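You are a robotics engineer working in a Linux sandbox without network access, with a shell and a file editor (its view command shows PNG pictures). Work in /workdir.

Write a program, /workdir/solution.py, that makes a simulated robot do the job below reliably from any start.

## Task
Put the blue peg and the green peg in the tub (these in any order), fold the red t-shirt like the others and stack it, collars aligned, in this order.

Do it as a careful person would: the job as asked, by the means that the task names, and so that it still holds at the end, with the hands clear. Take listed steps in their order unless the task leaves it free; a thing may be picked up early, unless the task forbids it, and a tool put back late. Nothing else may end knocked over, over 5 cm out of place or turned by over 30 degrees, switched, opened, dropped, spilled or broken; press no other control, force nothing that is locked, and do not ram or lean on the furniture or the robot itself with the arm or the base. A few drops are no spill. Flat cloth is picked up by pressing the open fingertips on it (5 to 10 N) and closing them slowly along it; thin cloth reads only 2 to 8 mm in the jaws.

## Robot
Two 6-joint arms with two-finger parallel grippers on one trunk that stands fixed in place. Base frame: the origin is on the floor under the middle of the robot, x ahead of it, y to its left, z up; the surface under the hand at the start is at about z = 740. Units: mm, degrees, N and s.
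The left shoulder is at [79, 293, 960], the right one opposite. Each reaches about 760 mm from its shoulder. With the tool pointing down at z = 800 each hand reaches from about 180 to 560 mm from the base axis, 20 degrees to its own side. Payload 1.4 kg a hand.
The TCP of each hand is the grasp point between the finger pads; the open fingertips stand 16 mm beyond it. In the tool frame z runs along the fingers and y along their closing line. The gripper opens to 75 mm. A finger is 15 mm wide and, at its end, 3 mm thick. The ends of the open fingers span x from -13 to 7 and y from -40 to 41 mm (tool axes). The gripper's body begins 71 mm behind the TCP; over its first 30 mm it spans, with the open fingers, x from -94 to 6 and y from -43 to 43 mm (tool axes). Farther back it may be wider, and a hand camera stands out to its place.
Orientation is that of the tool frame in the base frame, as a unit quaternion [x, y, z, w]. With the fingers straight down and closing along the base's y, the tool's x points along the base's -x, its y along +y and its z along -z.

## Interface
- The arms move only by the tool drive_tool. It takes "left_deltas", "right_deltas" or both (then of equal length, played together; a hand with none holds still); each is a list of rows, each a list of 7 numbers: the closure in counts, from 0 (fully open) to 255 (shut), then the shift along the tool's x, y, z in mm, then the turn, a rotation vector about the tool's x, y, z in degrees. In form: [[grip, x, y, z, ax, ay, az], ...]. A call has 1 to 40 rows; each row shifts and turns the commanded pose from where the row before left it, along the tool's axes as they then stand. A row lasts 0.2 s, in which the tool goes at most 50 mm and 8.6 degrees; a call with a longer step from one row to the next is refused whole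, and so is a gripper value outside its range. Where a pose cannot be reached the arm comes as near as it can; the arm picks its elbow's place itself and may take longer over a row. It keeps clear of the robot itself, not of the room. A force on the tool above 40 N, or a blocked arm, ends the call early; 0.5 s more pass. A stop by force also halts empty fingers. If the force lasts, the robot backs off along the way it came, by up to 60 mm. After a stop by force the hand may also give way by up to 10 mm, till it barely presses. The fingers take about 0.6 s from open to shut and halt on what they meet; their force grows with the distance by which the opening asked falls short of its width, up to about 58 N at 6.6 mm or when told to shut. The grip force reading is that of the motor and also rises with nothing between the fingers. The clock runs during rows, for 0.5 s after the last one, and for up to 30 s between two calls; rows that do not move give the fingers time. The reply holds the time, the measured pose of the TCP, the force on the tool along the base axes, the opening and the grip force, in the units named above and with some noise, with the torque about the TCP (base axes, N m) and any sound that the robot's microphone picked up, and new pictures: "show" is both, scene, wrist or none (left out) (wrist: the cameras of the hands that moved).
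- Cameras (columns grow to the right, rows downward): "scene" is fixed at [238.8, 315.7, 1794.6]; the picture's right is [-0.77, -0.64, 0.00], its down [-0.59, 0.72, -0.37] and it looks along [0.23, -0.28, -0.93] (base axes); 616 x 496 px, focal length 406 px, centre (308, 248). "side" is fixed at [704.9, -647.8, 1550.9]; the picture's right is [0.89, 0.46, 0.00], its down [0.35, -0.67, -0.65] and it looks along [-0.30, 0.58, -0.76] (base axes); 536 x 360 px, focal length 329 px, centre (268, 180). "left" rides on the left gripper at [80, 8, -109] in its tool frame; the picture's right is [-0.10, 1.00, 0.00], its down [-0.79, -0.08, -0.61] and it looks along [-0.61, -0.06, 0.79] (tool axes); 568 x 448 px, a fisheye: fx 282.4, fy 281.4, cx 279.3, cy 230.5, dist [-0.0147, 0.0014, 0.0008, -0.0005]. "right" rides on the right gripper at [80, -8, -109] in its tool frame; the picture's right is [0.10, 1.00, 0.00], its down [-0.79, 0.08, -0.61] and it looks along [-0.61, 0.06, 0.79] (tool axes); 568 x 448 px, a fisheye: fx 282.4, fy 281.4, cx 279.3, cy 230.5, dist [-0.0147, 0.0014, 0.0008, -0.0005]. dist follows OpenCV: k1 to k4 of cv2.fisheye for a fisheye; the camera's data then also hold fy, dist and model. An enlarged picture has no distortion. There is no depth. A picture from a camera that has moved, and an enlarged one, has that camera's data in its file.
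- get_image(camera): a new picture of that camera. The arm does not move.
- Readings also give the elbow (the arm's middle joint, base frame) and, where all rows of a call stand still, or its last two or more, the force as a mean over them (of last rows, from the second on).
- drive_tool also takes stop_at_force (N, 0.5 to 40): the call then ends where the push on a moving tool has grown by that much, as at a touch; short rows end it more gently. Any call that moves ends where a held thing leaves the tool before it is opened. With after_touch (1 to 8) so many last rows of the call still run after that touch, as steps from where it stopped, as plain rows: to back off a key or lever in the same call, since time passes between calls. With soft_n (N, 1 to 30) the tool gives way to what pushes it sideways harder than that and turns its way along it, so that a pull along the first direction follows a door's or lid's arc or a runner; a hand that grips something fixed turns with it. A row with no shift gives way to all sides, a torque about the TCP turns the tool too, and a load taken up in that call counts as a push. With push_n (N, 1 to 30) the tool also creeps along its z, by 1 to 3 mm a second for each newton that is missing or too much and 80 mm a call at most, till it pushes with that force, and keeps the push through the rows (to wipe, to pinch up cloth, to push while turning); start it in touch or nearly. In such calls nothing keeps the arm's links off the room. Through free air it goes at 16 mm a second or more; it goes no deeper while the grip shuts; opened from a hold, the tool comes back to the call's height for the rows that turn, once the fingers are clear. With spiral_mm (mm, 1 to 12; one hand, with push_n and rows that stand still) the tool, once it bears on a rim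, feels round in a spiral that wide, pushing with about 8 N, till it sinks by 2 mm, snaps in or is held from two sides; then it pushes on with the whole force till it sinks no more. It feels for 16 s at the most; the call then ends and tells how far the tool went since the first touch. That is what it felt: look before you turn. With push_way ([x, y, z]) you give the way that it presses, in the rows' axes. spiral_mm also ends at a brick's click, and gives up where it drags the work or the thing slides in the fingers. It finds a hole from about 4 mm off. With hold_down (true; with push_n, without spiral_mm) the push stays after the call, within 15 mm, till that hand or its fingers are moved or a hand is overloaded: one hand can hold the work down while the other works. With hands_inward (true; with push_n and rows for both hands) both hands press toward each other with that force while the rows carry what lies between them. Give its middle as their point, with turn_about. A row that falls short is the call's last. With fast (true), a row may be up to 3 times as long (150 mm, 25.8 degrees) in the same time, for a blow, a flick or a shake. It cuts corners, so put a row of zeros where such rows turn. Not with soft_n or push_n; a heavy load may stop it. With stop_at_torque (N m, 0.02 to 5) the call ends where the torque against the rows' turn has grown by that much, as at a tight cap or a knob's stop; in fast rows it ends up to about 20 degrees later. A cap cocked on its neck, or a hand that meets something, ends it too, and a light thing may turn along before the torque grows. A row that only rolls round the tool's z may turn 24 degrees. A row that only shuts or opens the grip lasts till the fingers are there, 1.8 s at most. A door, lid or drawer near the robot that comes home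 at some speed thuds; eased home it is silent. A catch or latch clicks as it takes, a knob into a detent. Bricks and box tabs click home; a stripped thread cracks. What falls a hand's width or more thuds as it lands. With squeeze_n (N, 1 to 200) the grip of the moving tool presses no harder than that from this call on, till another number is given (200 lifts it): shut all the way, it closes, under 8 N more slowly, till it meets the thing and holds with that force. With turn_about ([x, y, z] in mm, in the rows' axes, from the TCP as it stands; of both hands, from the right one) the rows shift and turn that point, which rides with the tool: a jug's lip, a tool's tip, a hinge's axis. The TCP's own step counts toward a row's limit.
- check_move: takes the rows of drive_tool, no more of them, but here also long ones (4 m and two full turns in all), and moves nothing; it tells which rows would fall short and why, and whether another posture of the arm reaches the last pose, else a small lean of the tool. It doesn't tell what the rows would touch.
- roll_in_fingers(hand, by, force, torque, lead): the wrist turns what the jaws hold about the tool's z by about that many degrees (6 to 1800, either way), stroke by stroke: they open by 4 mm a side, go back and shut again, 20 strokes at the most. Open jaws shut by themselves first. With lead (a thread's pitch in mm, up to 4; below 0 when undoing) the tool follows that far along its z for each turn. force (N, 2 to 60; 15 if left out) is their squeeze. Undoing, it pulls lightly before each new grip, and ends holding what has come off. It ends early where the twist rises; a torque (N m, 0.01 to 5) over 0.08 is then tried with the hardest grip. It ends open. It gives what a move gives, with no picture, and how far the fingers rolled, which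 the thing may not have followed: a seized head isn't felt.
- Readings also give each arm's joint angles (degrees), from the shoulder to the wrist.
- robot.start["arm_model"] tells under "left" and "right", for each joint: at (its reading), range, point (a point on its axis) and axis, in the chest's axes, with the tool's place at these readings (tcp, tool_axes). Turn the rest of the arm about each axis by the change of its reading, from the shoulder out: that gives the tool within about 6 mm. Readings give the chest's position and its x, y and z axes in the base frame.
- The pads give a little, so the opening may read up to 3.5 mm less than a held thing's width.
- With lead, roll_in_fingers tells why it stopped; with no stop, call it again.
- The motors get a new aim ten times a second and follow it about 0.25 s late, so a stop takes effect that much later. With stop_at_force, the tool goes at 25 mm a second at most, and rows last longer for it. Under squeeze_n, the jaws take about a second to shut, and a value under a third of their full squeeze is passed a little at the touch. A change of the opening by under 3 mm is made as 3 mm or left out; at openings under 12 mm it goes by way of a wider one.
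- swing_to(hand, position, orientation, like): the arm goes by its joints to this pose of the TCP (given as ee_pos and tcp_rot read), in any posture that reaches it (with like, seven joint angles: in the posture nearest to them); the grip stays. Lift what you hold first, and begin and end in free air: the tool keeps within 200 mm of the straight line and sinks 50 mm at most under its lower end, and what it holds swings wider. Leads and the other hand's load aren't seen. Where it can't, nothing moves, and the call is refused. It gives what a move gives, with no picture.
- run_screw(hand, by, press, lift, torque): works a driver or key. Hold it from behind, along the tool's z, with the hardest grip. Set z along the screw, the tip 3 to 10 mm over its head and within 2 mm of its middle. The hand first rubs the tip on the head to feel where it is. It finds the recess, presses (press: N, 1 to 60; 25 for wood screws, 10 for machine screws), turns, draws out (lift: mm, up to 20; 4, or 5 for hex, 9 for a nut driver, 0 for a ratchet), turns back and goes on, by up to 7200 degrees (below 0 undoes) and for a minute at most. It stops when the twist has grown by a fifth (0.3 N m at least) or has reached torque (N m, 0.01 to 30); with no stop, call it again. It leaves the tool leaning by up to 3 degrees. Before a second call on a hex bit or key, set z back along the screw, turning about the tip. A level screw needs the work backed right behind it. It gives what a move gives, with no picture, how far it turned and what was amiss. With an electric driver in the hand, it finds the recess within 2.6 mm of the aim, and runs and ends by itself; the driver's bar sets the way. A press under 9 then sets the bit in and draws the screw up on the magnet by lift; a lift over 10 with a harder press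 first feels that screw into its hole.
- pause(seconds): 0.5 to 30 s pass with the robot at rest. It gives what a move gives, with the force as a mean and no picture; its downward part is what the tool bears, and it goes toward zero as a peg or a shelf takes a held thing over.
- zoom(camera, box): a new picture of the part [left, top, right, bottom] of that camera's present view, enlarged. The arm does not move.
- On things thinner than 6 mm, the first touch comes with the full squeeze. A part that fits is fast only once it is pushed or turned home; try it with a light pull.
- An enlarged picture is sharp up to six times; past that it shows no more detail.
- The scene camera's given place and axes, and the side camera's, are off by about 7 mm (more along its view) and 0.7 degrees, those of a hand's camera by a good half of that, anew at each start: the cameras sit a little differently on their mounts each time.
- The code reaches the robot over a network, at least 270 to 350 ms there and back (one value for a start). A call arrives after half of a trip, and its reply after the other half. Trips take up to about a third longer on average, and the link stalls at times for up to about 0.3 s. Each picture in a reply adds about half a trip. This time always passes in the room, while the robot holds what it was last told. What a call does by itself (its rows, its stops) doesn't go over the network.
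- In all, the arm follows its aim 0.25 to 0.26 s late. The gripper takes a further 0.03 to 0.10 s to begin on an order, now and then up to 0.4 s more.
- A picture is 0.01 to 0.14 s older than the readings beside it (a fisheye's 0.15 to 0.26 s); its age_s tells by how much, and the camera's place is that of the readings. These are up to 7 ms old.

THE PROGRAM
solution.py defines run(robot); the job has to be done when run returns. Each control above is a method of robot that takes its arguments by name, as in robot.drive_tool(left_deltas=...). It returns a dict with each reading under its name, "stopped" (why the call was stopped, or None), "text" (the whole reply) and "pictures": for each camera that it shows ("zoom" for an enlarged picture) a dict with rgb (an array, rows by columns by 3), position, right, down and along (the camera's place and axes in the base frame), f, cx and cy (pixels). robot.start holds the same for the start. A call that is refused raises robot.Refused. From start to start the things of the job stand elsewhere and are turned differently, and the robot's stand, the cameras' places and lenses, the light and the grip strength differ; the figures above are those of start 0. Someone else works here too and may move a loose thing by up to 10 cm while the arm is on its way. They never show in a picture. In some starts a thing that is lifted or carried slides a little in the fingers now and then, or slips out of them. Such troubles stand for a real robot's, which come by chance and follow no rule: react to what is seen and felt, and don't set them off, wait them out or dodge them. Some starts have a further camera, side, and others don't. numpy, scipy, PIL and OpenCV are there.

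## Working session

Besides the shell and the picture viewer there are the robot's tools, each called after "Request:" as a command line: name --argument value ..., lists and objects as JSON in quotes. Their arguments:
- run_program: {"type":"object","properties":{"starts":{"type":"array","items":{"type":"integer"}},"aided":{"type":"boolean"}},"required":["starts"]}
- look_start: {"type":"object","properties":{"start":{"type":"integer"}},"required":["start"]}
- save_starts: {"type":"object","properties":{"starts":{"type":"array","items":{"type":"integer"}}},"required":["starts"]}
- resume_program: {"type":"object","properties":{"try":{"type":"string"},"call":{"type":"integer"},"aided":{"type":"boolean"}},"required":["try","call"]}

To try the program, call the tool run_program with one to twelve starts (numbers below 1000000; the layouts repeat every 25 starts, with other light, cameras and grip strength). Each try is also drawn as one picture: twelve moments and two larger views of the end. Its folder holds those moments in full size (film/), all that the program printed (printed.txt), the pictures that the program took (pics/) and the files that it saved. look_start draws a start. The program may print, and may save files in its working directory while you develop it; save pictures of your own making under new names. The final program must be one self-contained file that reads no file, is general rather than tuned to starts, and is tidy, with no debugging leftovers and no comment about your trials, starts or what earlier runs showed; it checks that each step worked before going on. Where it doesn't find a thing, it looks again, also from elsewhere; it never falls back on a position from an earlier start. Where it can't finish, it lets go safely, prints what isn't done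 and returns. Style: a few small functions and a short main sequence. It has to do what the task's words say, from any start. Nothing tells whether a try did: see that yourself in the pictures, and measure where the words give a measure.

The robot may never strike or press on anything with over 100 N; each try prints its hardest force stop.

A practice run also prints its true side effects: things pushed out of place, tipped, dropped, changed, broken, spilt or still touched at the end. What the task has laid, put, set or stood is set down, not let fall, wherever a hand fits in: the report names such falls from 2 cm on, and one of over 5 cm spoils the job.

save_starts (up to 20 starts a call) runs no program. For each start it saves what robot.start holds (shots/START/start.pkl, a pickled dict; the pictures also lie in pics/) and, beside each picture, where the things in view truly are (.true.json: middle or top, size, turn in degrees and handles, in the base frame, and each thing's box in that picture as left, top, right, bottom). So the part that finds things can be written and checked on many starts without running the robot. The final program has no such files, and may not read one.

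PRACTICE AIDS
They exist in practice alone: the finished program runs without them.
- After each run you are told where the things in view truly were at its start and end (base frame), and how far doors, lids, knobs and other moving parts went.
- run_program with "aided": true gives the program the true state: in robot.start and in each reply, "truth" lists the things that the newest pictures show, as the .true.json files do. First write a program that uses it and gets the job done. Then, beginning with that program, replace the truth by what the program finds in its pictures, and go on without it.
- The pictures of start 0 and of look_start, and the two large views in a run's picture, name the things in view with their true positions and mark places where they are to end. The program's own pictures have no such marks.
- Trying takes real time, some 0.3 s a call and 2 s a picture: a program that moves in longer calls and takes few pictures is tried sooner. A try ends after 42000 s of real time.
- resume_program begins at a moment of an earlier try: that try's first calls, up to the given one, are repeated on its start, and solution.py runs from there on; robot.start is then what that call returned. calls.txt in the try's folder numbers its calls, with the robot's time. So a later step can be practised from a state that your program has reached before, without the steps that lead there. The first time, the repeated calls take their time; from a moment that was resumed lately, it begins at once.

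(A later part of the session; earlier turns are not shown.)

Request:
run_program --starts '[283,287,294,299,284,281,280,276,289,291,278,290]' --aided true

```text
start 283: the program ran to its end; ended at 279 s after 133 calls; force stops 0; side effects: none; picture: runs/035_start283/film.png
truly, at the start (base frame, mm): blue peg middle [493.0, 428.0, 747.0], turned 6.0 degrees; peg tub top [552.0, -446.0, 744.0], turned -110.0 degrees; green peg middle [461.0, 305.0, 747.0], turned -68.0 degrees; red t-shirt middle [426.0, -4.0, 742.0], its own corners (two of the hem, then the upper outer ends) [[647.0, 176.0, 742.0], [667.0, -156.0, 742.0], [327.0, -263.0, 743.0], [296.0, 240.0, 743.0]], the middle of its top edge [223.0, -17.0, 742.0], 100% lying open; black key stem middle [320.0, 795.0, 764.0], turned -90.0 degrees; brass contact rail middle [385.0, 777.0, 755.0], turned -90.0 degrees; black key stem middle [320.0, 830.0, 764.0], turned -90.0 degrees; black key stem middle [320.0, 865.0, 764.0], turned -90.0 degrees; black key stem middle [320.0, 900.0, 764.0], turned -90.0 degrees; folded yellow t-shirt middle [291.0, -449.0, 771.0], turned -78.0 degrees; folded blue t-shirt middle [305.0, -448.0, 750.0], turned -80.0 degrees
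truly, at the end (base frame, mm): blue peg middle [493.0, 428.0, 747.0], turned 6.0 degrees; peg tub top [552.0, -446.0, 744.0], turned -110.0 degrees; green peg middle [461.0, 305.0, 747.0], turned -68.0 degrees; red t-shirt middle [284.0, -439.0, 795.0], its own corners (two of the hem, then the upper outer ends) [[373.0, -408.0, 788.0], [385.0, -440.0, 791.0], [289.0, -379.0, 809.0], [251.0, -358.0, 787.0]], the middle of its top edge [388.0, -420.0, 788.0], 24% lying open; white test lead middle [262.0, -664.0, 743.0]; folded yellow t-shirt middle [290.0, -447.0, 771.0], turned -77.0 degrees; folded blue t-shirt middle [304.0, -446.0, 750.0], turned -80.0 degrees; red test lead middle [262.0, -766.0, 743.0]; white test plug middle [380.0, -640.0, 746.0], turned -90.0 degrees; white test plug middle [380.0, -688.0, 746.0], turned -90.0 degrees; red test plug middle [380.0, -742.0, 746.0], turned -90.0 degrees; red test plug middle [380.0, -790.0, 746.0], turned -90.0 degrees; brown test plug middle [381.0, -844.0, 746.0], turned -90.0 degrees
overhang at the crease, right, collar and left edges (mm): [-9. -8.  5.  9.]

start 287: the program ran to its end; ended at 336 s after 148 calls; force stops 0; side effects: none; picture: runs/035_start287/film.png
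truly, at the start (base frame, mm): blue peg middle [476.0, 258.0, 747.0], turned -121.0 degrees; peg tub top [635.0, -388.0, 744.0], turned -109.0 degrees; green peg middle [372.0, 262.0, 747.0], turned 29.0 degrees; red t-shirt middle [386.0, -73.0, 742.0], its own corners (two of the hem, then the upper outer ends) [[616.0, 95.0, 742.0], [619.0, -237.0, 742.0], [273.0, -326.0, 743.0], [269.0, 178.0, 743.0]], the middle of its top edge [183.0, -75.0, 742.0], 100% lying open; folded yellow t-shirt middle [290.0, -488.0, 771.0], turned -67.0 degrees; folded blue t-shirt middle [302.0, -491.0, 750.0], turned -70.0 degrees
truly, at the end (base frame, mm): blue peg middle [476.0, 258.0, 747.0], turned -121.0 degrees; peg tub top [635.0, -388.0, 744.0], turned -109.0 degrees; green peg middle [372.0, 262.0, 747.0], turned 29.0 degrees; red t-shirt middle [275.0, -494.0, 795.0], its own corners (two of the hem, then the upper outer ends) [[358.0, -429.0, 783.0], [360.0, -473.0, 789.0], [278.0, -431.0, 796.0], [313.0, -558.0, 804.0]], the middle of its top edge [366.0, -453.0, 783.0], 25% lying open; folded yellow t-shirt middle [290.0, -488.0, 771.0], turned -67.0 degrees; white test lead middle [262.0, -714.0, 743.0]; folded blue t-shirt middle [302.0, -491.0, 750.0], turned -70.0 degrees; red test lead middle [262.0, -816.0, 743.0]; white test plug middle [380.0, -690.0, 746.0], turned -90.0 degrees; white test plug middle [380.0, -738.0, 746.0], turned -90.0 degrees; red test plug middle [380.0, -792.0, 746.0], turned -90.0 degrees
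overhang at the crease, right, collar and left edges (mm): [  3.   0. -10.   9.]

start 294: the program ran to its end; ended at 306 s after 142 calls; force stops 0; side effects: none; picture: runs/035_start294/film.png
truly, at the start (base frame, mm): blue peg middle [393.0, 198.0, 747.0], turned 171.0 degrees; peg tub top [591.0, -418.0, 744.0], turned -65.0 degrees; green peg middle [504.0, 320.0, 747.0], turned -8.0 degrees; red t-shirt middle [406.0, -68.0, 742.0], its own corners (two of the hem, then the upper outer ends) [[612.0, 130.0, 742.0], [659.0, -200.0, 742.0], [328.0, -334.0, 743.0], [257.0, 166.0, 743.0]], the middle of its top edge [205.0, -96.0, 742.0], 100% lying open; black key stem middle [320.0, 745.0, 764.0], turned -90.0 degrees; brass contact rail middle [385.0, 727.0, 755.0], turned -90.0 degrees; black key stem middle [320.0, 780.0, 764.0], turned -90.0 degrees; folded yellow t-shirt middle [299.0, -457.0, 771.0], turned -73.0 degrees; black key stem middle [320.0, 815.0, 764.0], turned -90.0 degrees; folded blue t-shirt middle [312.0, -457.0, 750.0], turned -76.0 degrees; black key stem middle [320.0, 850.0, 764.0], turned -90.0 degrees
truly, at the end (base frame, mm): blue peg middle [393.0, 198.0, 747.0], turned 171.0 degrees; peg tub top [591.0, -418.0, 744.0], turned -65.0 degrees; green peg middle [504.0, 320.0, 747.0], turned -8.0 degrees; red t-shirt middle [290.0, -452.0, 794.0], its own corners (two of the hem, then the upper outer ends) [[376.0, -376.0, 792.0], [381.0, -434.0, 797.0], [328.0, -530.0, 791.0], [293.0, -489.0, 802.0]], the middle of its top edge [396.0, -432.0, 797.0], 27% lying open; white test lead middle [262.0, -714.0, 743.0]; folded yellow t-shirt middle [299.0, -457.0, 771.0], turned -73.0 degrees; folded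 blue t-shirt middle [312.0, -457.0, 750.0], turned -76.0 degrees; red test lead middle [262.0, -816.0, 743.0]; white test plug middle [380.0, -690.0, 746.0], turned -90.0 degrees; brass contact rail middle [385.0, 727.0, 755.0], turned -90.0 degrees; white test plug middle [380.0, -738.0, 746.0], turned -90.0 degrees; red test plug middle [380.0, -792.0, 746.0], turned -90.0 degrees; red test plug middle [380.0, -840.0, 746.0], turned -90.0 degrees
overhang at the crease, right, collar and left edges (mm): [-8.  1.  9. 18.]

start 299: the program ran to its end; ended at 322 s after 154 calls; force stops 0; side effects: none; picture: runs/035_start299/film.png
truly, at the start (base frame, mm): blue peg middle [250.0, 436.0, 747.0], turned 176.0 degrees; peg tub top [609.0, -269.0, 744.0], turned -85.0 degrees; green peg middle [409.0, 460.0, 747.0], turned -31.0 degrees; red t-shirt middle [420.0, 102.0, 742.0], its own corners (two of the hem, then the upper outer ends) [[653.0, 266.0, 742.0], [650.0, -67.0, 742.0], [302.0, -149.0, 743.0], [308.0, 356.0, 743.0]], the middle of its top edge [217.0, 104.0, 742.0], 100% lying open; folded yellow t-shirt middle [287.0, -355.0, 771.0], turned -99.0 degrees; folded blue t-shirt middle [296.0, -370.0, 750.0], turned -101.0 degrees; black key stem middle [320.0, 895.0, 764.0], turned -90.0 degrees
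truly, at the end (base frame, mm): blue peg middle [250.0, 436.0, 747.0], turned 176.0 degrees; peg tub top [609.0, -269.0, 744.0], turned -85.0 degrees; green peg middle [409.0, 460.0, 747.0], turned -31.0 degrees; red t-shirt middle [263.0, -352.0, 795.0], its own corners (two of the hem, then the upper outer ends) [[373.0, -356.0, 793.0], [359.0, -377.0, 797.0], [285.0, -287.0, 801.0], [248.0, -275.0, 783.0]], the middle of its top edge [361.0, -369.0, 800.0], 23% lying open; white test lead middle [262.0, -564.0, 743.0]; red test lead middle [262.0, -666.0, 743.0]; white test plug middle [380.0, -588.0, 746.0], turned -90.0 degrees; folded yellow t-shirt middle [287.0, -355.0, 771.0], turned -99.0 degrees; red test plug middle [380.0, -642.0, 746.0], turned -90.0 degrees; white test plug middle [380.0, -540.0, 746.0], turned -90.0 degrees; folded blue t-shirt middle [296.0, -370.0, 750.0], turned -101.0 degrees; red test plug middle [380.0, -690.0, 746.0], turned -90.0 degrees; brown test plug middle [381.0, -744.0, 746.0], turned -90.0 degrees
overhang at the crease, right, collar and left edges (mm): [  5.   2. -16.  -1.]

start 284: the program ran to its end; ended at 310 s after 146 calls; force stops 0; side effects: none; picture: runs/035_start284/film.png
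truly, at the start (base frame, mm): blue peg middle [570.0, 273.0, 747.0], turned -163.0 degrees; peg tub top [615.0, -415.0, 744.0], turned -60.0 degrees; green peg middle [419.0, 371.0, 747.0], turned 84.0 degrees; red t-shirt middle [446.0, 11.0, 742.0], its own corners (two of the hem, then the upper outer ends) [[680.0, 174.0, 742.0], [675.0, -159.0, 742.0], [327.0, -239.0, 743.0], [335.0, 265.0, 743.0]], the middle of its top edge [243.0, 14.0, 742.0], 100% lying open; black key stem middle [370.0, 795.0, 764.0], turned -90.0 degrees; brass contact rail middle [435.0, 777.0, 755.0], turned -90.0 degrees; black key stem middle [370.0, 830.0, 764.0], turned -90.0 degrees
truly, at the end (base frame, mm): blue peg middle [570.0, 273.0, 747.0], turned -163.0 degrees; peg tub top [615.0, -415.0, 744.0], turned -60.0 degrees; green peg middle [419.0, 371.0, 747.0], turned 84.0 degrees; red t-shirt middle [295.0, -453.0, 796.0], its own corners (two of the hem, then the upper outer ends) [[415.0, -428.0, 790.0], [396.0, -496.0, 785.0], [287.0, -391.0, 807.0], [284.0, -378.0, 787.0]], the middle of its top edge [392.0, -453.0, 791.0], 23% lying open; white test lead middle [312.0, -664.0, 743.0]; folded yellow t-shirt middle [311.0, -452.0, 771.0], turned -92.0 degrees; folded blue t-shirt middle [321.0, -462.0, 750.0], turned -94.0 degrees; red test lead middle [312.0, -766.0, 743.0]; white test plug middle [430.0, -640.0, 746.0], turned -90.0 degrees; white test plug middle [430.0, -688.0, 746.0], turned -90.0 degrees; red test plug middle [430.0, -742.0, 746.0], turned -90.0 degrees
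overhang at the crease, right, collar and left edges (mm): [-2.  5. -4. -2.]

start 281: the program ran to its end; ended at 308 s after 142 calls; force stops 0; side effects: none; picture: runs/035_start281/film.png
truly, at the start (base frame, mm): blue peg middle [425.0, 323.0, 747.0], turned -173.0 degrees; peg tub top [632.0, -323.0, 744.0], turned -61.0 degrees; green peg middle [512.0, 251.0, 747.0], turned 17.0 degrees; red t-shirt middle [476.0, 21.0, 742.0], its own corners (two of the hem, then the upper outer ends) [[703.0, 193.0, 742.0], [711.0, -140.0, 742.0], [367.0, -234.0, 743.0], [355.0, 270.0, 743.0]], the middle of its top edge [273.0, 16.0, 742.0], 100% lying open; black key stem middle [370.0, 795.0, 764.0], turned -90.0 degrees; brass contact rail middle [435.0, 777.0, 755.0], turned -90.0 degrees; folded yellow t-shirt middle [347.0, -464.0, 771.0], turned -110.0 degrees; black key stem middle [370.0, 830.0, 764.0], turned -90.0 degrees; tub middle [632.0, -323.0, 765.0], turned -61.0 degrees
truly, at the end (base frame, mm): blue peg middle [425.0, 323.0, 747.0], turned -173.0 degrees; peg tub top [632.0, -323.0, 744.0], turned -61.0 degrees; green peg middle [512.0, 251.0, 747.0], turned 17.0 degrees; red t-shirt middle [334.0, -453.0, 796.0], its own corners (two of the hem, then the upper outer ends) [[452.0, -442.0, 783.0], [408.0, -493.0, 791.0], [366.0, -399.0, 808.0], [347.0, -391.0, 788.0]], the middle of its top edge [433.0, -485.0, 783.0], 23% lying open; white test lead middle [312.0, -664.0, 743.0]; folded yellow t-shirt middle [347.0, -463.0, 771.0], turned -110.0 degrees; folded blue t-shirt middle [353.0, -471.0, 750.0], turned -113.0 degrees; red test lead middle [312.0, -766.0, 743.0]; white test plug middle [430.0, -640.0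, 746.0], turned -90.0 degrees; white test plug middle [430.0, -688.0, 746.0], turned -90.0 degrees; red test plug middle [430.0, -742.0, 746.0], turned -90.0 degrees; red test plug middle [430.0, -790.0, 746.0], turned -90.0 degrees
overhang at the crease, right, collar and left edges (mm): [-5.  6. -6. 16.]

start 280: the program ran to its end; ended at 316 s after 150 calls; force stops 0; side effects: none; picture: runs/035_start280/film.png
truly, at the start (base frame, mm): blue peg middle [537.0, 463.0, 747.0], turned 66.0 degrees; peg tub top [570.0, -248.0, 744.0], turned -79.0 degrees; green peg middle [317.0, 401.0, 747.0], turned 105.0 degrees; red t-shirt middle [399.0, 103.0, 742.0], its own corners (two of the hem, then the upper outer ends) [[618.0, 285.0, 742.0], [641.0, -47.0, 742.0], [302.0, -157.0, 743.0], [267.0, 346.0, 743.0]], the middle of its top edge [197.0, 88.0, 742.0], 100% lying open; black key stem middle [320.0, 895.0, 764.0], turned -90.0 degrees; brass contact rail middle [385.0, 877.0, 755.0], turned -90.0 degrees; black key stem middle [320.0, 930.0, 764.0], turned -90.0 degrees; folded yellow t-shirt middle [272.0, -333.0, 771.0], turned -92.0 degrees; black key stem middle [320.0, 965.0, 764.0], turned -90.0 degrees; folded blue t-shirt middle [282.0, -344.0, 750.0], turned -95.0 degrees; black key stem middle [320.0, 1000.0, 764.0], turned -90.0 degrees
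truly, at the end (base frame, mm): blue peg middle [537.0, 463.0, 747.0], turned 66.0 degrees; peg tub top [570.0, -248.0, 744.0], turned -79.0 degrees; green peg middle [317.0, 401.0, 747.0], turned 105.0 degrees; red t-shirt middle [261.0, -328.0, 797.0], its own corners (two of the hem, then the upper outer ends) [[381.0, -325.0, 792.0], [341.0, -318.0, 789.0], [282.0, -265.0, 802.0], [251.0, -256.0, 783.0]], the middle of its top edge [363.0, -339.0, 797.0], 23% lying open; white test lead middle [262.0, -564.0, 743.0]; red test lead middle [262.0, -666.0, 743.0]; white test plug middle [380.0, -588.0, 746.0], turned -90.0 degrees; white test plug middle [380.0, -540.0, 746.0], turned -90.0 degrees; red test plug middle [380.0, -642.0, 746.0], turned -90.0 degrees; folded yellow t-shirt middle [270.0, -334.0, 771.0], turned -93.0 degrees; red test plug middle [380.0, -690.0, 746.0], turned -90.0 degrees; folded blue t-shirt middle [282.0, -343.0, 750.0], turned -95.0 degrees; brown test plug middle [381.0, -744.0, 746.0], turned -90.0 degrees; brass contact rail middle [385.0, 877.0, 755.0], turned -90.0 degrees
overhang at the crease, right, collar and left edges (mm): [-4. -6.  0. -4.]

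start 276: the program ran to its end; ended at 304 s after 142 calls; force stops 0; side effects: none; picture: runs/035_start276/film.png
truly, at the start (base frame, mm): blue peg middle [649.0, 306.0, 747.0], turned 142.0 degrees; peg tub top [574.0, -357.0, 744.0], turned -56.0 degrees; green peg middle [241.0, 252.0, 747.0], turned -48.0 degrees; red t-shirt middle [401.0, -35.0, 742.0], its own corners (two of the hem, then the upper outer ends) [[621.0, 146.0, 742.0], [643.0, -186.0, 742.0], [303.0, -295.0, 743.0], [269.0, 209.0, 743.0]], the middle of its top edge [199.0, -49.0, 742.0], 100% lying open; black key stem middle [320.0, 745.0, 764.0], turned -90.0 degrees; brass contact rail middle [385.0, 727.0, 755.0], turned -90.0 degrees; black key stem middle [320.0, 780.0, 764.0], turned -90.0 degrees; black key stem middle [320.0, 815.0, 764.0], turned -90.0 degrees; black key stem middle [320.0, 850.0, 764.0], turned -90.0 degrees; folded yellow t-shirt middle [276.0, -421.0, 771.0], turned -91.0 degrees; folded blue t-shirt middle [287.0, -430.0, 750.0], turned -93.0 degrees
truly, at the end (base frame, mm): blue peg middle [649.0, 306.0, 747.0], turned 142.0 degrees; peg tub top [574.0, -357.0, 744.0], turned -56.0 degrees; green peg middle [241.0, 252.0, 747.0], turned -48.0 degrees; red t-shirt middle [271.0, -435.0, 796.0], its own corners (two of the hem, then the upper outer ends) [[385.0, -386.0, 791.0], [374.0, -459.0, 787.0], [297.0, -522.0, 782.0], [265.0, -484.0, 807.0]], the middle of its top edge [367.0, -440.0, 787.0], 24% lying open; white test lead middle [262.0, -714.0, 743.0]; folded yellow t-shirt middle [276.0, -420.0, 771.0], turned -90.0 degrees; folded blue t-shirt middle [287.0, -429.0, 750.0], turned -93.0 degrees; black key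 stem middle [320.0, 745.0, 764.0], turned -90.0 degrees; red test lead middle [262.0, -816.0, 743.0]; white test plug middle [380.0, -690.0, 746.0], turned -90.0 degrees; brass contact rail middle [385.0, 727.0, 755.0], turned -90.0 degrees; white test plug middle [380.0, -738.0, 746.0], turned -90.0 degrees; red test plug middle [380.0, -792.0, 746.0], turned -90.0 degrees
overhang at the crease, right, collar and left edges (mm): [-13.  23.   1.  -8.]

start 289: the program ran to its end; ended at 316 s after 148 calls; force stops 0; side effects: none; picture: runs/035_start289/film.png
truly, at the start (base frame, mm): blue peg middle [447.0, 382.0, 747.0], turned -128.0 degrees; peg tub top [592.0, -258.0, 744.0], turned -72.0 degrees; green peg middle [313.0, 463.0, 747.0], turned -126.0 degrees; red t-shirt middle [410.0, 142.0, 742.0], its own corners (two of the hem, then the upper outer ends) [[607.0, 348.0, 742.0], [668.0, 20.0, 742.0], [343.0, -127.0, 743.0], [252.0, 369.0, 743.0]], the middle of its top edge [211.0, 105.0, 742.0], 100% lying open; folded yellow t-shirt middle [308.0, -305.0, 771.0], turned -106.0 degrees; folded blue t-shirt middle [315.0, -315.0, 750.0], turned -109.0 degrees
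truly, at the end (base frame, mm): blue peg middle [447.0, 382.0, 747.0], turned -128.0 degrees; peg tub top [592.0, -258.0, 744.0], turned -72.0 degrees; green peg middle [313.0, 463.0, 747.0], turned -126.0 degrees; red t-shirt middle [293.0, -300.0, 795.0], its own corners (two of the hem, then the upper outer ends) [[407.0, -306.0, 785.0], [378.0, -330.0, 792.0], [326.0, -236.0, 803.0], [278.0, -223.0, 783.0]], the middle of its top edge [393.0, -328.0, 790.0], 23% lying open; white test lead middle [262.0, -564.0, 743.0]; red test lead middle [262.0, -666.0, 743.0]; white test plug middle [380.0, -588.0, 746.0], turned -90.0 degrees; white test plug middle [380.0, -540.0, 746.0], turned -90.0 degrees; red test plug middle [380.0, -642.0, 746.0], turned -90.0 degrees; red test plug middle [380.0, -690.0, 746.0], turned -90.0 degrees; brown test plug middle [381.0, -744.0, 746.0], turned -90.0 degrees; folded yellow t-shirt middle [308.0, -304.0, 771.0], turned -106.0 degrees; folded blue t-shirt middle [314.0, -314.0, 750.0], turned -109.0 degrees; brass contact rail middle [385.0, 877.0, 755.0], turned -90.0 degrees
overhang at the crease, right, collar and left edges (mm): [-3.  6. -8. -3.]

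start 291: the program ran to its end; ended at 310 s after 148 calls; force stops 0; side effects: none; picture: runs/035_start291/film.png
truly, at the start (base frame, mm): blue peg middle [354.0, 276.0, 747.0], turned -125.0 degrees; peg tub top [645.0, -387.0, 744.0], turned -99.0 degrees; green peg middle [455.0, 241.0, 747.0], turned 87.0 degrees; red t-shirt middle [456.0, -66.0, 742.0], its own corners (two of the hem, then the upper outer ends) [[664.0, 129.0, 742.0], [707.0, -201.0, 742.0], [374.0, -331.0, 743.0], [310.0, 170.0, 743.0]], the middle of its top edge [255.0, -92.0, 742.0], 100% lying open; folded yellow t-shirt middle [337.0, -460.0, 771.0], turned -76.0 degrees; folded blue t-shirt middle [350.0, -459.0, 750.0], turned -79.0 degrees
truly, at the end (base frame, mm): blue peg middle [354.0, 276.0, 747.0], turned -125.0 degrees; peg tub top [645.0, -387.0, 744.0], turned -99.0 degrees; green peg middle [455.0, 241.0, 747.0], turned 87.0 degrees; red t-shirt middle [326.0, -461.0, 795.0], its own corners (two of the hem, then the upper outer ends) [[420.0, -400.0, 794.0], [409.0, -455.0, 791.0], [353.0, -558.0, 780.0], [327.0, -506.0, 806.0]], the middle of its top edge [428.0, -433.0, 785.0], 25% lying open; white test lead middle [312.0, -714.0, 743.0]; folded yellow t-shirt middle [336.0, -458.0, 771.0], turned -76.0 degrees; folded blue t-shirt middle [349.0, -457.0, 750.0], turned -79.0 degrees; red test lead middle [312.0, -816.0, 743.0]; white test plug middle [430.0, -690.0, 746.0], turned -90.0 degrees; brass contact rail middle [435.0, 727.0, 755.0], turned -90.0 degrees; white test plug middle [430.0, -738.0, 746.0], turned -90.0 degrees; red test plug middle [430.0, -792.0, 746.0], turned -90.0 degrees
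overhang at the crease, right, collar and left edges (mm): [-4.  4.  1.  7.]

start 278: the program ran to its end; ended at 328 s after 154 calls; force stops 0; side effects: none; picture: runs/035_start278/film.png
truly, at the start (base frame, mm): blue peg middle [470.0, 269.0, 747.0], turned -137.0 degrees; peg tub top [647.0, -342.0, 744.0], turned -73.0 degrees; green peg middle [444.0, 348.0, 747.0], turned 159.0 degrees; red t-shirt middle [440.0, -22.0, 742.0], its own corners (two of the hem, then the upper outer ends) [[661.0, 158.0, 742.0], [681.0, -174.0, 742.0], [341.0, -281.0, 743.0], [309.0, 222.0, 743.0]], the middle of its top edge [238.0, -35.0, 742.0], 100% lying open; black key stem middle [370.0, 795.0, 764.0], turned -90.0 degrees; brass contact rail middle [435.0, 777.0, 755.0], turned -90.0 degrees; black key stem middle [370.0, 830.0, 764.0], turned -90.0 degrees; folded yellow t-shirt middle [355.0, -392.0, 771.0], turned -70.0 degrees; black key stem middle [370.0, 865.0, 764.0], turned -90.0 degrees; folded blue t-shirt middle [368.0, -393.0, 750.0], turned -73.0 degrees; black key stem middle [370.0, 900.0, 764.0], turned -90.0 degrees
truly, at the end (base frame, mm): blue peg middle [470.0, 269.0, 747.0], turned -137.0 degrees; peg tub top [647.0, -342.0, 744.0], turned -73.0 degrees; green peg middle [444.0, 348.0, 747.0], turned 159.0 degrees; red t-shirt middle [339.0, -402.0, 794.0], its own corners (two of the hem, then the upper outer ends) [[432.0, -329.0, 795.0], [439.0, -363.0, 799.0], [359.0, -478.0, 783.0], [360.0, -467.0, 800.0]], the middle of its top edge [435.0, -377.0, 797.0], 26% lying open; white test lead middle [312.0, -664.0, 743.0]; red test lead middle [312.0, -766.0, 743.0]; folded yellow t-shirt middle [355.0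, -391.0, 771.0], turned -70.0 degrees; folded blue t-shirt middle [368.0, -393.0, 750.0], turned -73.0 degrees; white test plug middle [430.0, -640.0, 746.0], turned -90.0 degrees; white test plug middle [430.0, -688.0, 746.0], turned -90.0 degrees; brass contact rail middle [435.0, 777.0, 755.0], turned -90.0 degrees; red test plug middle [430.0, -742.0, 746.0], turned -90.0 degrees; red test plug middle [430.0, -790.0, 746.0], turned -90.0 degrees
trouble: a hand fell short of its way
overhang at the crease, right, collar and left edges (mm): [  4.   9. -12.   9.]

start 290: the program ran to its end; ended at 293 s after 142 calls; force stops 0; side effects: none; picture: runs/035_start290/film.png
truly, at the start (base frame, mm): blue peg middle [489.0, 326.0, 747.0], turned 152.0 degrees; peg tub top [617.0, -341.0, 744.0], turned -93.0 degrees; green peg middle [564.0, 201.0, 747.0], turned -34.0 degrees; red t-shirt middle [475.0, -46.0, 742.0], its own corners (two of the hem, then the upper outer ends) [[705.0, 123.0, 742.0], [708.0, -210.0, 742.0], [363.0, -300.0, 743.0], [358.0, 205.0, 743.0]], the middle of its top edge [272.0, -48.0, 742.0], 100% lying open; black key stem middle [370.0, 745.0, 764.0], turned -90.0 degrees; brass contact rail middle [435.0, 727.0, 755.0], turned -90.0 degrees; black key stem middle [370.0, 780.0, 764.0], turned -90.0 degrees; black key stem middle [370.0, 815.0, 764.0], turned -90.0 degrees; black key stem middle [370.0, 850.0, 764.0], turned -90.0 degrees; folded yellow t-shirt middle [341.0, -475.0, 771.0], turned -103.0 degrees
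truly, at the end (base frame, mm): blue peg middle [489.0, 326.0, 747.0], turned 152.0 degrees; peg tub top [617.0, -341.0, 744.0], turned -93.0 degrees; green peg middle [564.0, 201.0, 747.0], turned -34.0 degrees; red t-shirt middle [332.0, -479.0, 796.0], its own corners (two of the hem, then the upper outer ends) [[420.0, -448.0, 790.0], [410.0, -498.0, 798.0], [338.0, -556.0, 792.0], [347.0, -549.0, 807.0]], the middle of its top edge [435.0, -493.0, 784.0], 23% lying open; white test lead middle [312.0, -714.0, 743.0]; folded yellow t-shirt middle [341.0, -472.0, 771.0], turned -103.0 degrees; folded blue t-shirt middle [348.0, -484.0, 750.0], turned -106.0 degrees; black key stem middle [370.0, 745.0, 764.0], turned -90.0 degrees; red test lead middle [312.0, -816.0, 743.0]; white test plug middle [430.0, -690.0, 746.0], turned -90.0 degrees; brass contact rail middle [435.0, 727.0, 755.0], turned -90.0 degrees; white test plug middle [430.0, -738.0, 746.0], turned -90.0 degrees; red test plug middle [430.0, -792.0, 746.0], turned -90.0 degrees
overhang at the crease, right, collar and left edges (mm): [-10.   1.  -1.  18.]
```

```bash
cd /workdir/fin && cp v2/final.py ../solution.py; python3 measure.py 035; cp ../m0.png ../m2.png; python3 stages.py 035; grep -H TRUTH ../runs/035*/log.txt | sed 's/.*start//' | grep folded
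```

```text
276 pile [225. 186.] red [214. 205.] over rear/right/front/left [-12.  25.   1.  -5.] yaw -0 L [81. 80. 78. 74. 84. 88.] R [ 92. 101. 107. 111. 113. 116.]
278 pile [216. 177.] red [211. 196.] over rear/right/front/left [ 4. 10. -9.  9.] yaw 2 L [78. 83. 86. 89. 94. 98.] R [82. 91. 93. 95. 99. 91.]
280 pile [214. 174.] red [212. 166.] over rear/right/front/left [-5. -3.  3. -5.] yaw -3 L [72. 82. 79. 75. 74. 76.] R [80. 76. 82. 83. 81. 78.]
281 pile [216. 178.] red [206. 203.] over rear/right/front/left [-5.  9. -4. 15.] yaw 10 L [ 73.  74.  92. 103. 104.  92.] R [89. 97. 92. 79. 75. 62.]
283 pile [216. 177.] red [213. 180.] over rear/right/front/left [-8. -6.  6.  9.] yaw 2 L [83. 87. 97. 84. 91. 95.] R [77. 77. 80. 81. 80. 78.]
284 pile [215. 176.] red [211. 179.] over rear/right/front/left [-2.  6. -3. -3.] yaw 0 L [70. 75. 79. 82. 85. 85.] R [89. 93. 94. 91. 91. 80.]
287 pile [218. 183.] red [214. 194.] over rear/right/front/left [ 5.  2. -9.  9.] yaw 3 L [ 84.  90.  94.  87. 101.  82.] R [90. 86. 93. 92. 89. 87.]
289 pile [222. 181.] red [213. 184.] over rear/right/front/left [-2.  6. -7. -3.] yaw 3 L [73. 85. 82. 87. 86. 84.] R [95. 92. 93. 88. 85. 85.]
290 pile [215. 180.] red [207. 200.] over rear/right/front/left [-7.  1. -1. 19.] yaw 9 L [ 70.  74.  81. 104. 109.  87.] R [67. 89. 89. 87. 82. 81.]
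291 pile [219. 184.] red [218. 196.] over rear/right/front/left [-3.  4.  2.  9.] yaw -1 L [ 91. 100.  99.  94.  93.  97.] R [75. 80. 96. 83. 84. 83.]
294 pile [216. 179.] red [218. 199.] over rear/right/front/left [-7.  3. 10. 18.] yaw -1 L [102. 103. 103. 100. 105. 107.] R [73. 75. 87. 89. 92. 91.]
299 pile [220. 178.] red [213. 184.] over rear/right/front/left [  5.   5. -12.   1.] yaw 2 L [79. 86. 87. 85. 88. 88.] R [94. 91. 92. 91. 88. 86.]
276 strip [161. 161. 162. 162. 156. 154. 157. 149.] packet [176. 174. 171. 182. 174. 171.] [217. 182.] pile [203. 198. 185. 184. 180. 172.] [213. 204.]
278 strip [166. 166. 163. 163. 153. 153. 147. 133.] packet [185. 183. 177. 175. 171. 161.] [217. 187.] pile [189. 189. 183. 176. 173. 158.] [211. 194.]
280 strip [158. 158. 160. 163. 157. 153. 144. 113.] packet [157. 159. 158. 159. 167. 164.] [220. 170.] pile [153. 154. 156. 159. 155. 144.] [207. 163.]
281 strip [182. 189. 201. 199. 217. 182. 179.  93.] packet [173. 174. 176. 191. 196. 175.] [214. 203.] pile [165. 173. 174. 176. 169. 143.] [211. 184.]
283 strip [160. 160. 159. 166. 153. 152. 147. 134.] packet [154. 156. 157. 163. 171. 162.] [218. 173.] pile [172. 169. 166. 173. 166. 158.] [209. 180.]
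284 strip [ 39.  50.  64.  86. 138. 128. 175. 140.] packet [161. 175. 172. 170. 172. 164.] [224. 179.] pile [166. 173. 171. 172. 168. 156.] [210. 178.]
287 strip [ 40.  54.  72.  81. 141. 116. 109. 160.] packet [173. 172. 171. 177. 174. 172.] [214. 180.] pile [187. 186. 175. 186. 175. 166.] [212. 189.]
289 strip [158. 158. 158. 162. 152. 152. 144. 128.] packet [155. 156. 159. 165. 181. 168.] [209. 182.] pile [169. 170. 172. 174. 175. 163.] [212. 179.]
290 strip [170. 168. 168. 165. 160. 158. 153. 140.] packet [175. 173. 170. 172. 173. 168.] [219. 178.] pile [185. 191. 183. 171. 158. 130.] [210. 191.]
291 strip [196. 199. 200. 205. 191. 177. 162. 168.] packet [173. 173. 170. 183. 180. 162.] [213. 195.] pile [180. 175. 174. 187. 182. 165.] [215. 195.]
294 strip [164. 164. 164. 163. 161. 160. 159. 155.] packet [186. 186. 184. 181. 176. 180.] [215. 186.] pile [196. 198. 193. 188. 182. 179.] [217. 198.]
299 strip [163. 161. 158. 153. 153. 150. 141. 117.] packet [164. 161. 163. 174. 183. 161.] [207. 184.] pile [175. 174. 174. 176. 175. 160.] [213. 182.]
mean [146. 149. 152. 156. 161. 153. 151. 136. 169. 170. 169. 174. 176. 167. 178. 179. 175. 177. 172. 158.]
sd [49. 45. 41. 36. 21. 17. 17. 20. 11. 10.  8.  9.  7.  6. 14. 13.  9.  8.  8. 13.]
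276/log.txt:TRUTH folded [110.  22.  10.] [ 80. -15.  13.] [ 32. -93.   6.] [ -5. -55.  24.] [ 91. -13.   8.]
278/log.txt:TRUTH folded [84. 16.  9.] [84. -0. 23.] [-15. -91.   1.] [-17. -70.  24.] [ 85. -16.  17.]
280/log.txt:TRUTH folded [101.   6.  17.] [69. 23.  8.] [-2. 72. 23.] [-29.  89.  11.] [88.  9. 23.]
281/log.txt:TRUTH folded [92.  6. 16.] [ 88. -21.   9.] [ 3. 59. 20.] [-27. 104.   3.] [ 88. -11.  10.]
283/log.txt:TRUTH folded [78.  4.  6.] [ 82. -10.   9.] [ 0. 60. 29.] [-22.  86.   9.] [91. -2. 12.]
284/log.txt:TRUTH folded [94.  1. 18.] [80. -4.  9.] [-33.  60.  26.] [-37.  79.  13.] [71. 10. 20.]
287/log.txt:TRUTH folded [93. 12. 14.] [95. -2.  6.] [23. 59.  9.] [  8. -68.  19.] [102.   5.  16.]
289/log.txt:TRUTH folded [107.   6.  19.] [92.  1.  8.] [13. 70. 25.] [-28.  90.   4.] [94. -3. 20.]
290/log.txt:TRUTH folded [83.  9.  9.] [69.  4. 12.] [ 14. -74.  11.] [ 15. -65.  26.] [96.  2.  7.]
291/log.txt:TRUTH folded [98. 17. 15.] [71. -3. 12.] [ -9. -97.   1.] [-19. -44.  26.] [96. -4.  6.]
294/log.txt:TRUTH folded [92. 37. 12.] [ 84. -11.   6.] [  8. -82.  14.] [-17. -43.  23.] [ 94. -14.   9.]
299/log.txt:TRUTH folded [90. -4. 17.] [76.  9.  8.] [-6. 58. 25.] [-42.  86.   9.] [89. -8. 18.]
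```

```bash
cd /workdir/fin && cmp v2/final.py ../solution.py && echo "solution = v2 tidy"
```

```text
solution = v2 tidy
```

View /workdir/m2.png

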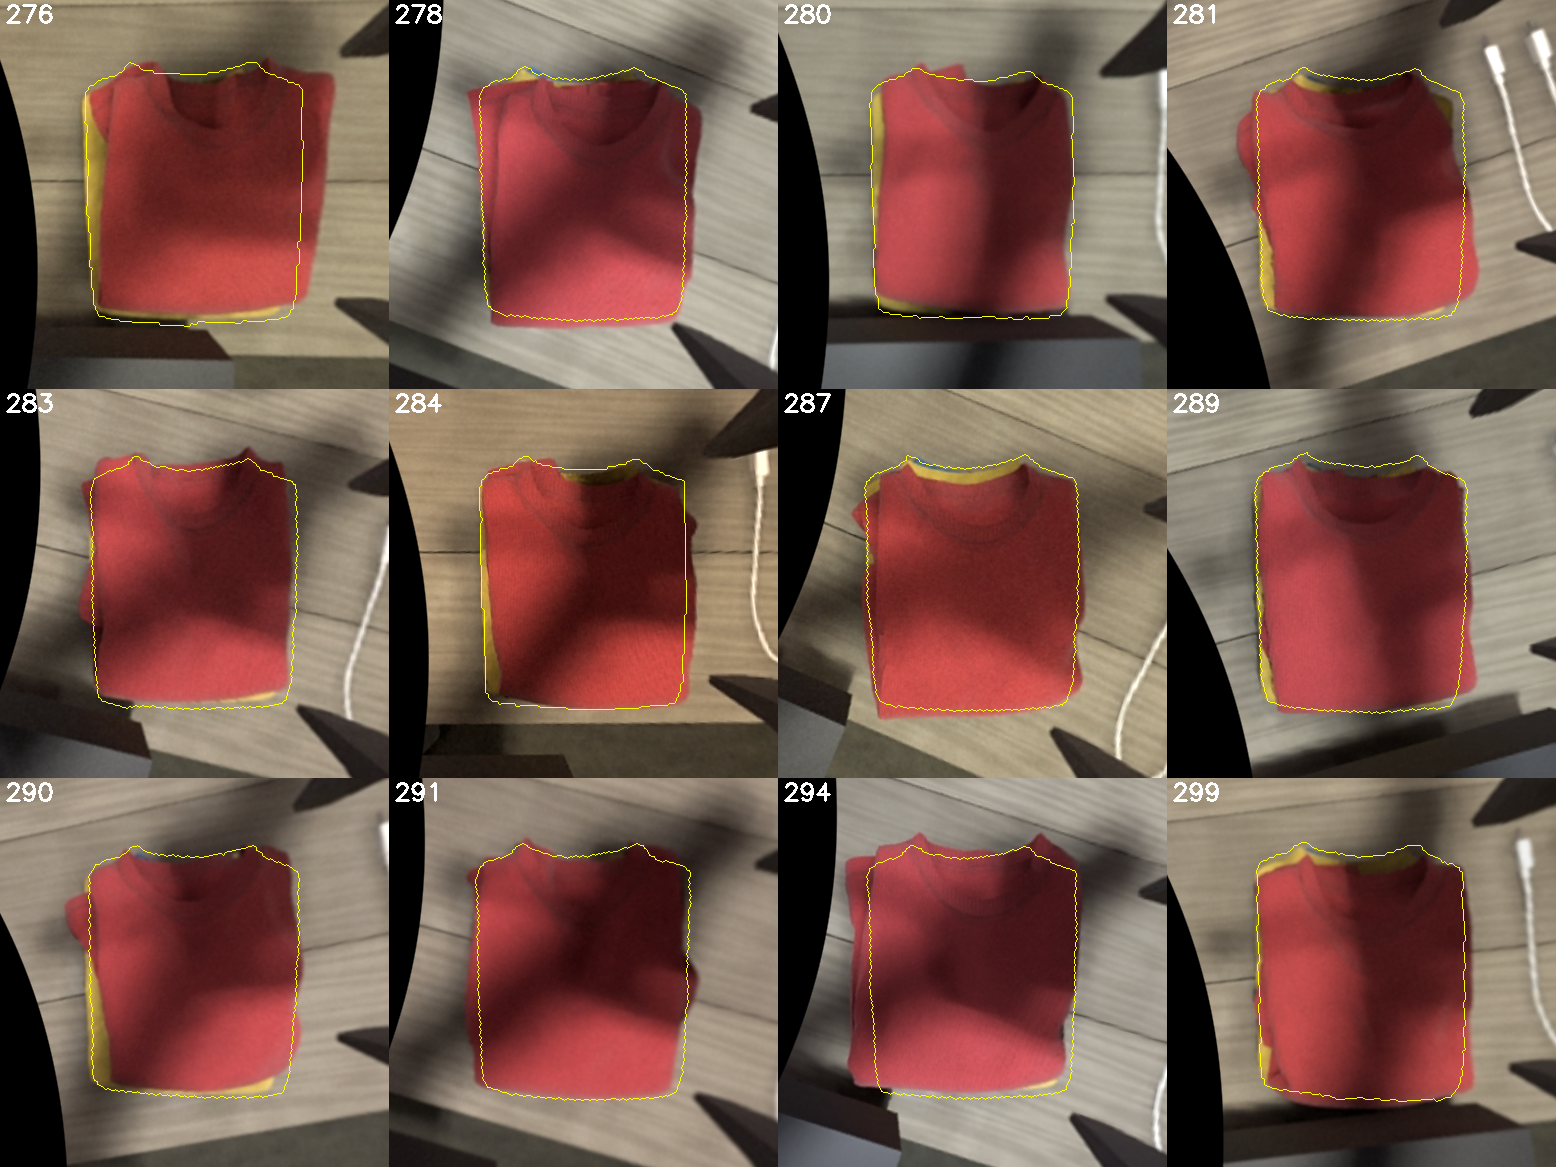

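```bash
cd /workdir/fin && python3 - <<'E'
import cv2,glob,numpy as np
rows=[]
for tag in ('w00_side_hoist','w01_side_mid'):
  for ns in ((276,278,280,281,283,284),(287,289,290,291,294,299)):
    r=[]
    for n in ns:
        im=cv2.imread(f'/workdir/runs/035_start{n}/{tag}.png'); im=cv2.resize(im,(262,300)); im=np.clip(im*(210/np.percentile(im[...,2],97)),0,255).astype(np.uint8); cv2.putText(im,str(n),(5,22),0,.7,(255,255,255),2); r.append(im)
    rows.append(np.hstack(r))
cv2.imwrite('/workdir/m0.png',np.vstack([rows[0],rows[2],rows[1],rows[3]]))
E
grep -H TRUTH ../runs/035*/log.txt | sed 's/.*start//;s/.log.txt:TRUTH//' | grep -v folded; grep -B3 -A3 "out of reach" ../runs/035_start278/log.txt | cut -c1-330
```

```text
276 hoist [229.  14.  14.] [197. -17.  19.] [ 68. -71. 158.] [ 29. -56. 190.] [  9.  -9. 280.]
276 mid [229.  15.  13.] [196. -15.  19.] [133. -86.  11.] [ 84. -43.  31.] [ 96.  -6. 123.]
278 hoist [203.  14.   9.] [199.  -4.  24.] [ 49. -63. 161.] [ 16. -66. 198.] [ -9.  -7. 288.]
278 mid [202.  15.   9.] [199.  -2.  27.] [ 92. -81.   5.] [ 58. -53.  40.] [ 70.  -8. 126.]
280 hoist [216.   7.  27.] [183.  25.  11.] [ 13.  72. 202.] [ 52.  83. 143.] [-11.   7. 284.]
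280 mid [215.   8.  28.] [183.  26.  11.] [66. 71. 51.] [74. 83. 14.] [ 73.   5. 125.]
281 hoist [211.   5.  17.] [210. -13.  11.] [ 26.  62. 204.] [ 25. 109. 140.] [ -0.  -3. 283.]
281 mid [212.   8.  18.] [210. -14.  11.] [95. 68. 44.] [ 85. 105.   5.] [ 75.  -3. 119.]
283 hoist [207.   9.   6.] [211.  -3.  11.] [ 27.  65. 215.] [ 64.  91. 155.] [  1.   5. 286.]
283 mid [207.   9.   6.] [211.  -3.  12.] [94. 66. 56.] [105.  89.   8.] [ 80.   3. 128.]
284 hoist [204.   5.  20.] [192.   4.   9.] [ 18.  72. 205.] [ 63.  71. 158.] [-11.  13. 282.]
284 mid [204.   5.  20.] [192.   4.   9.] [59. 71. 36.] [73. 84. 14.] [ 75.  11. 117.]
287 hoist [214.  10.  17.] [215.  -2.  11.] [ 39.  65. 222.] [ 33. -70. 212.] [ -4.   2. 278.]
287 mid [214.   9.  17.] [214.  -3.  13.] [124.  59.  45.] [106. -68.  40.] [ 88.   2. 120.]
289 hoist [219.  -9.  19.] [208.   2.  11.] [ 28.  71. 205.] [ 66.  56. 140.] [  1.   6. 273.]
289 mid [220.  -1.  25.] [207.   2.  10.] [98. 72. 52.] [89. 92.  5.] [ 91.   6. 119.]
290 hoist [210.   2.   9.] [188.   4.  21.] [ 41.  59. 218.] [ 31. -69. 208.] [ -8.  -1. 274.]
290 mid [210.   3.   9.] [188.   6.  21.] [136. -75.  15.] [109. -66.  54.] [ 86.   2. 120.]
291 hoist [217.  13.  17.] [188.  -3.  17.] [ 39.  33. 191.] [ 28. -65. 209.] [ -6.  -6. 286.]
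291 mid [217.  13.  17.] [188.  -3.  17.] [106. -97.   7.] [ 67. -49.  32.] [ 76.  -7. 127.]
294 hoist [220.  25.  18.] [209. -13.   8.] [ 53. -74. 162.] [ 26. -61. 206.] [  2.  -9. 284.]
294 mid [221.  27.  19.] [210. -13.   8.] [121. -84.  20.] [ 83. -41.  29.] [ 79.  -9. 124.]
299 hoist [202.  -3.  31.] [193.  11.   9.] [ 19.  60. 209.] [ 49.  89. 143.] [-10.  -5. 277.]
299 mid [202.  -3.  30.] [192.  12.   9.] [79. 61. 44.] [74. 84.  2.] [ 72.  -6. 118.]
```

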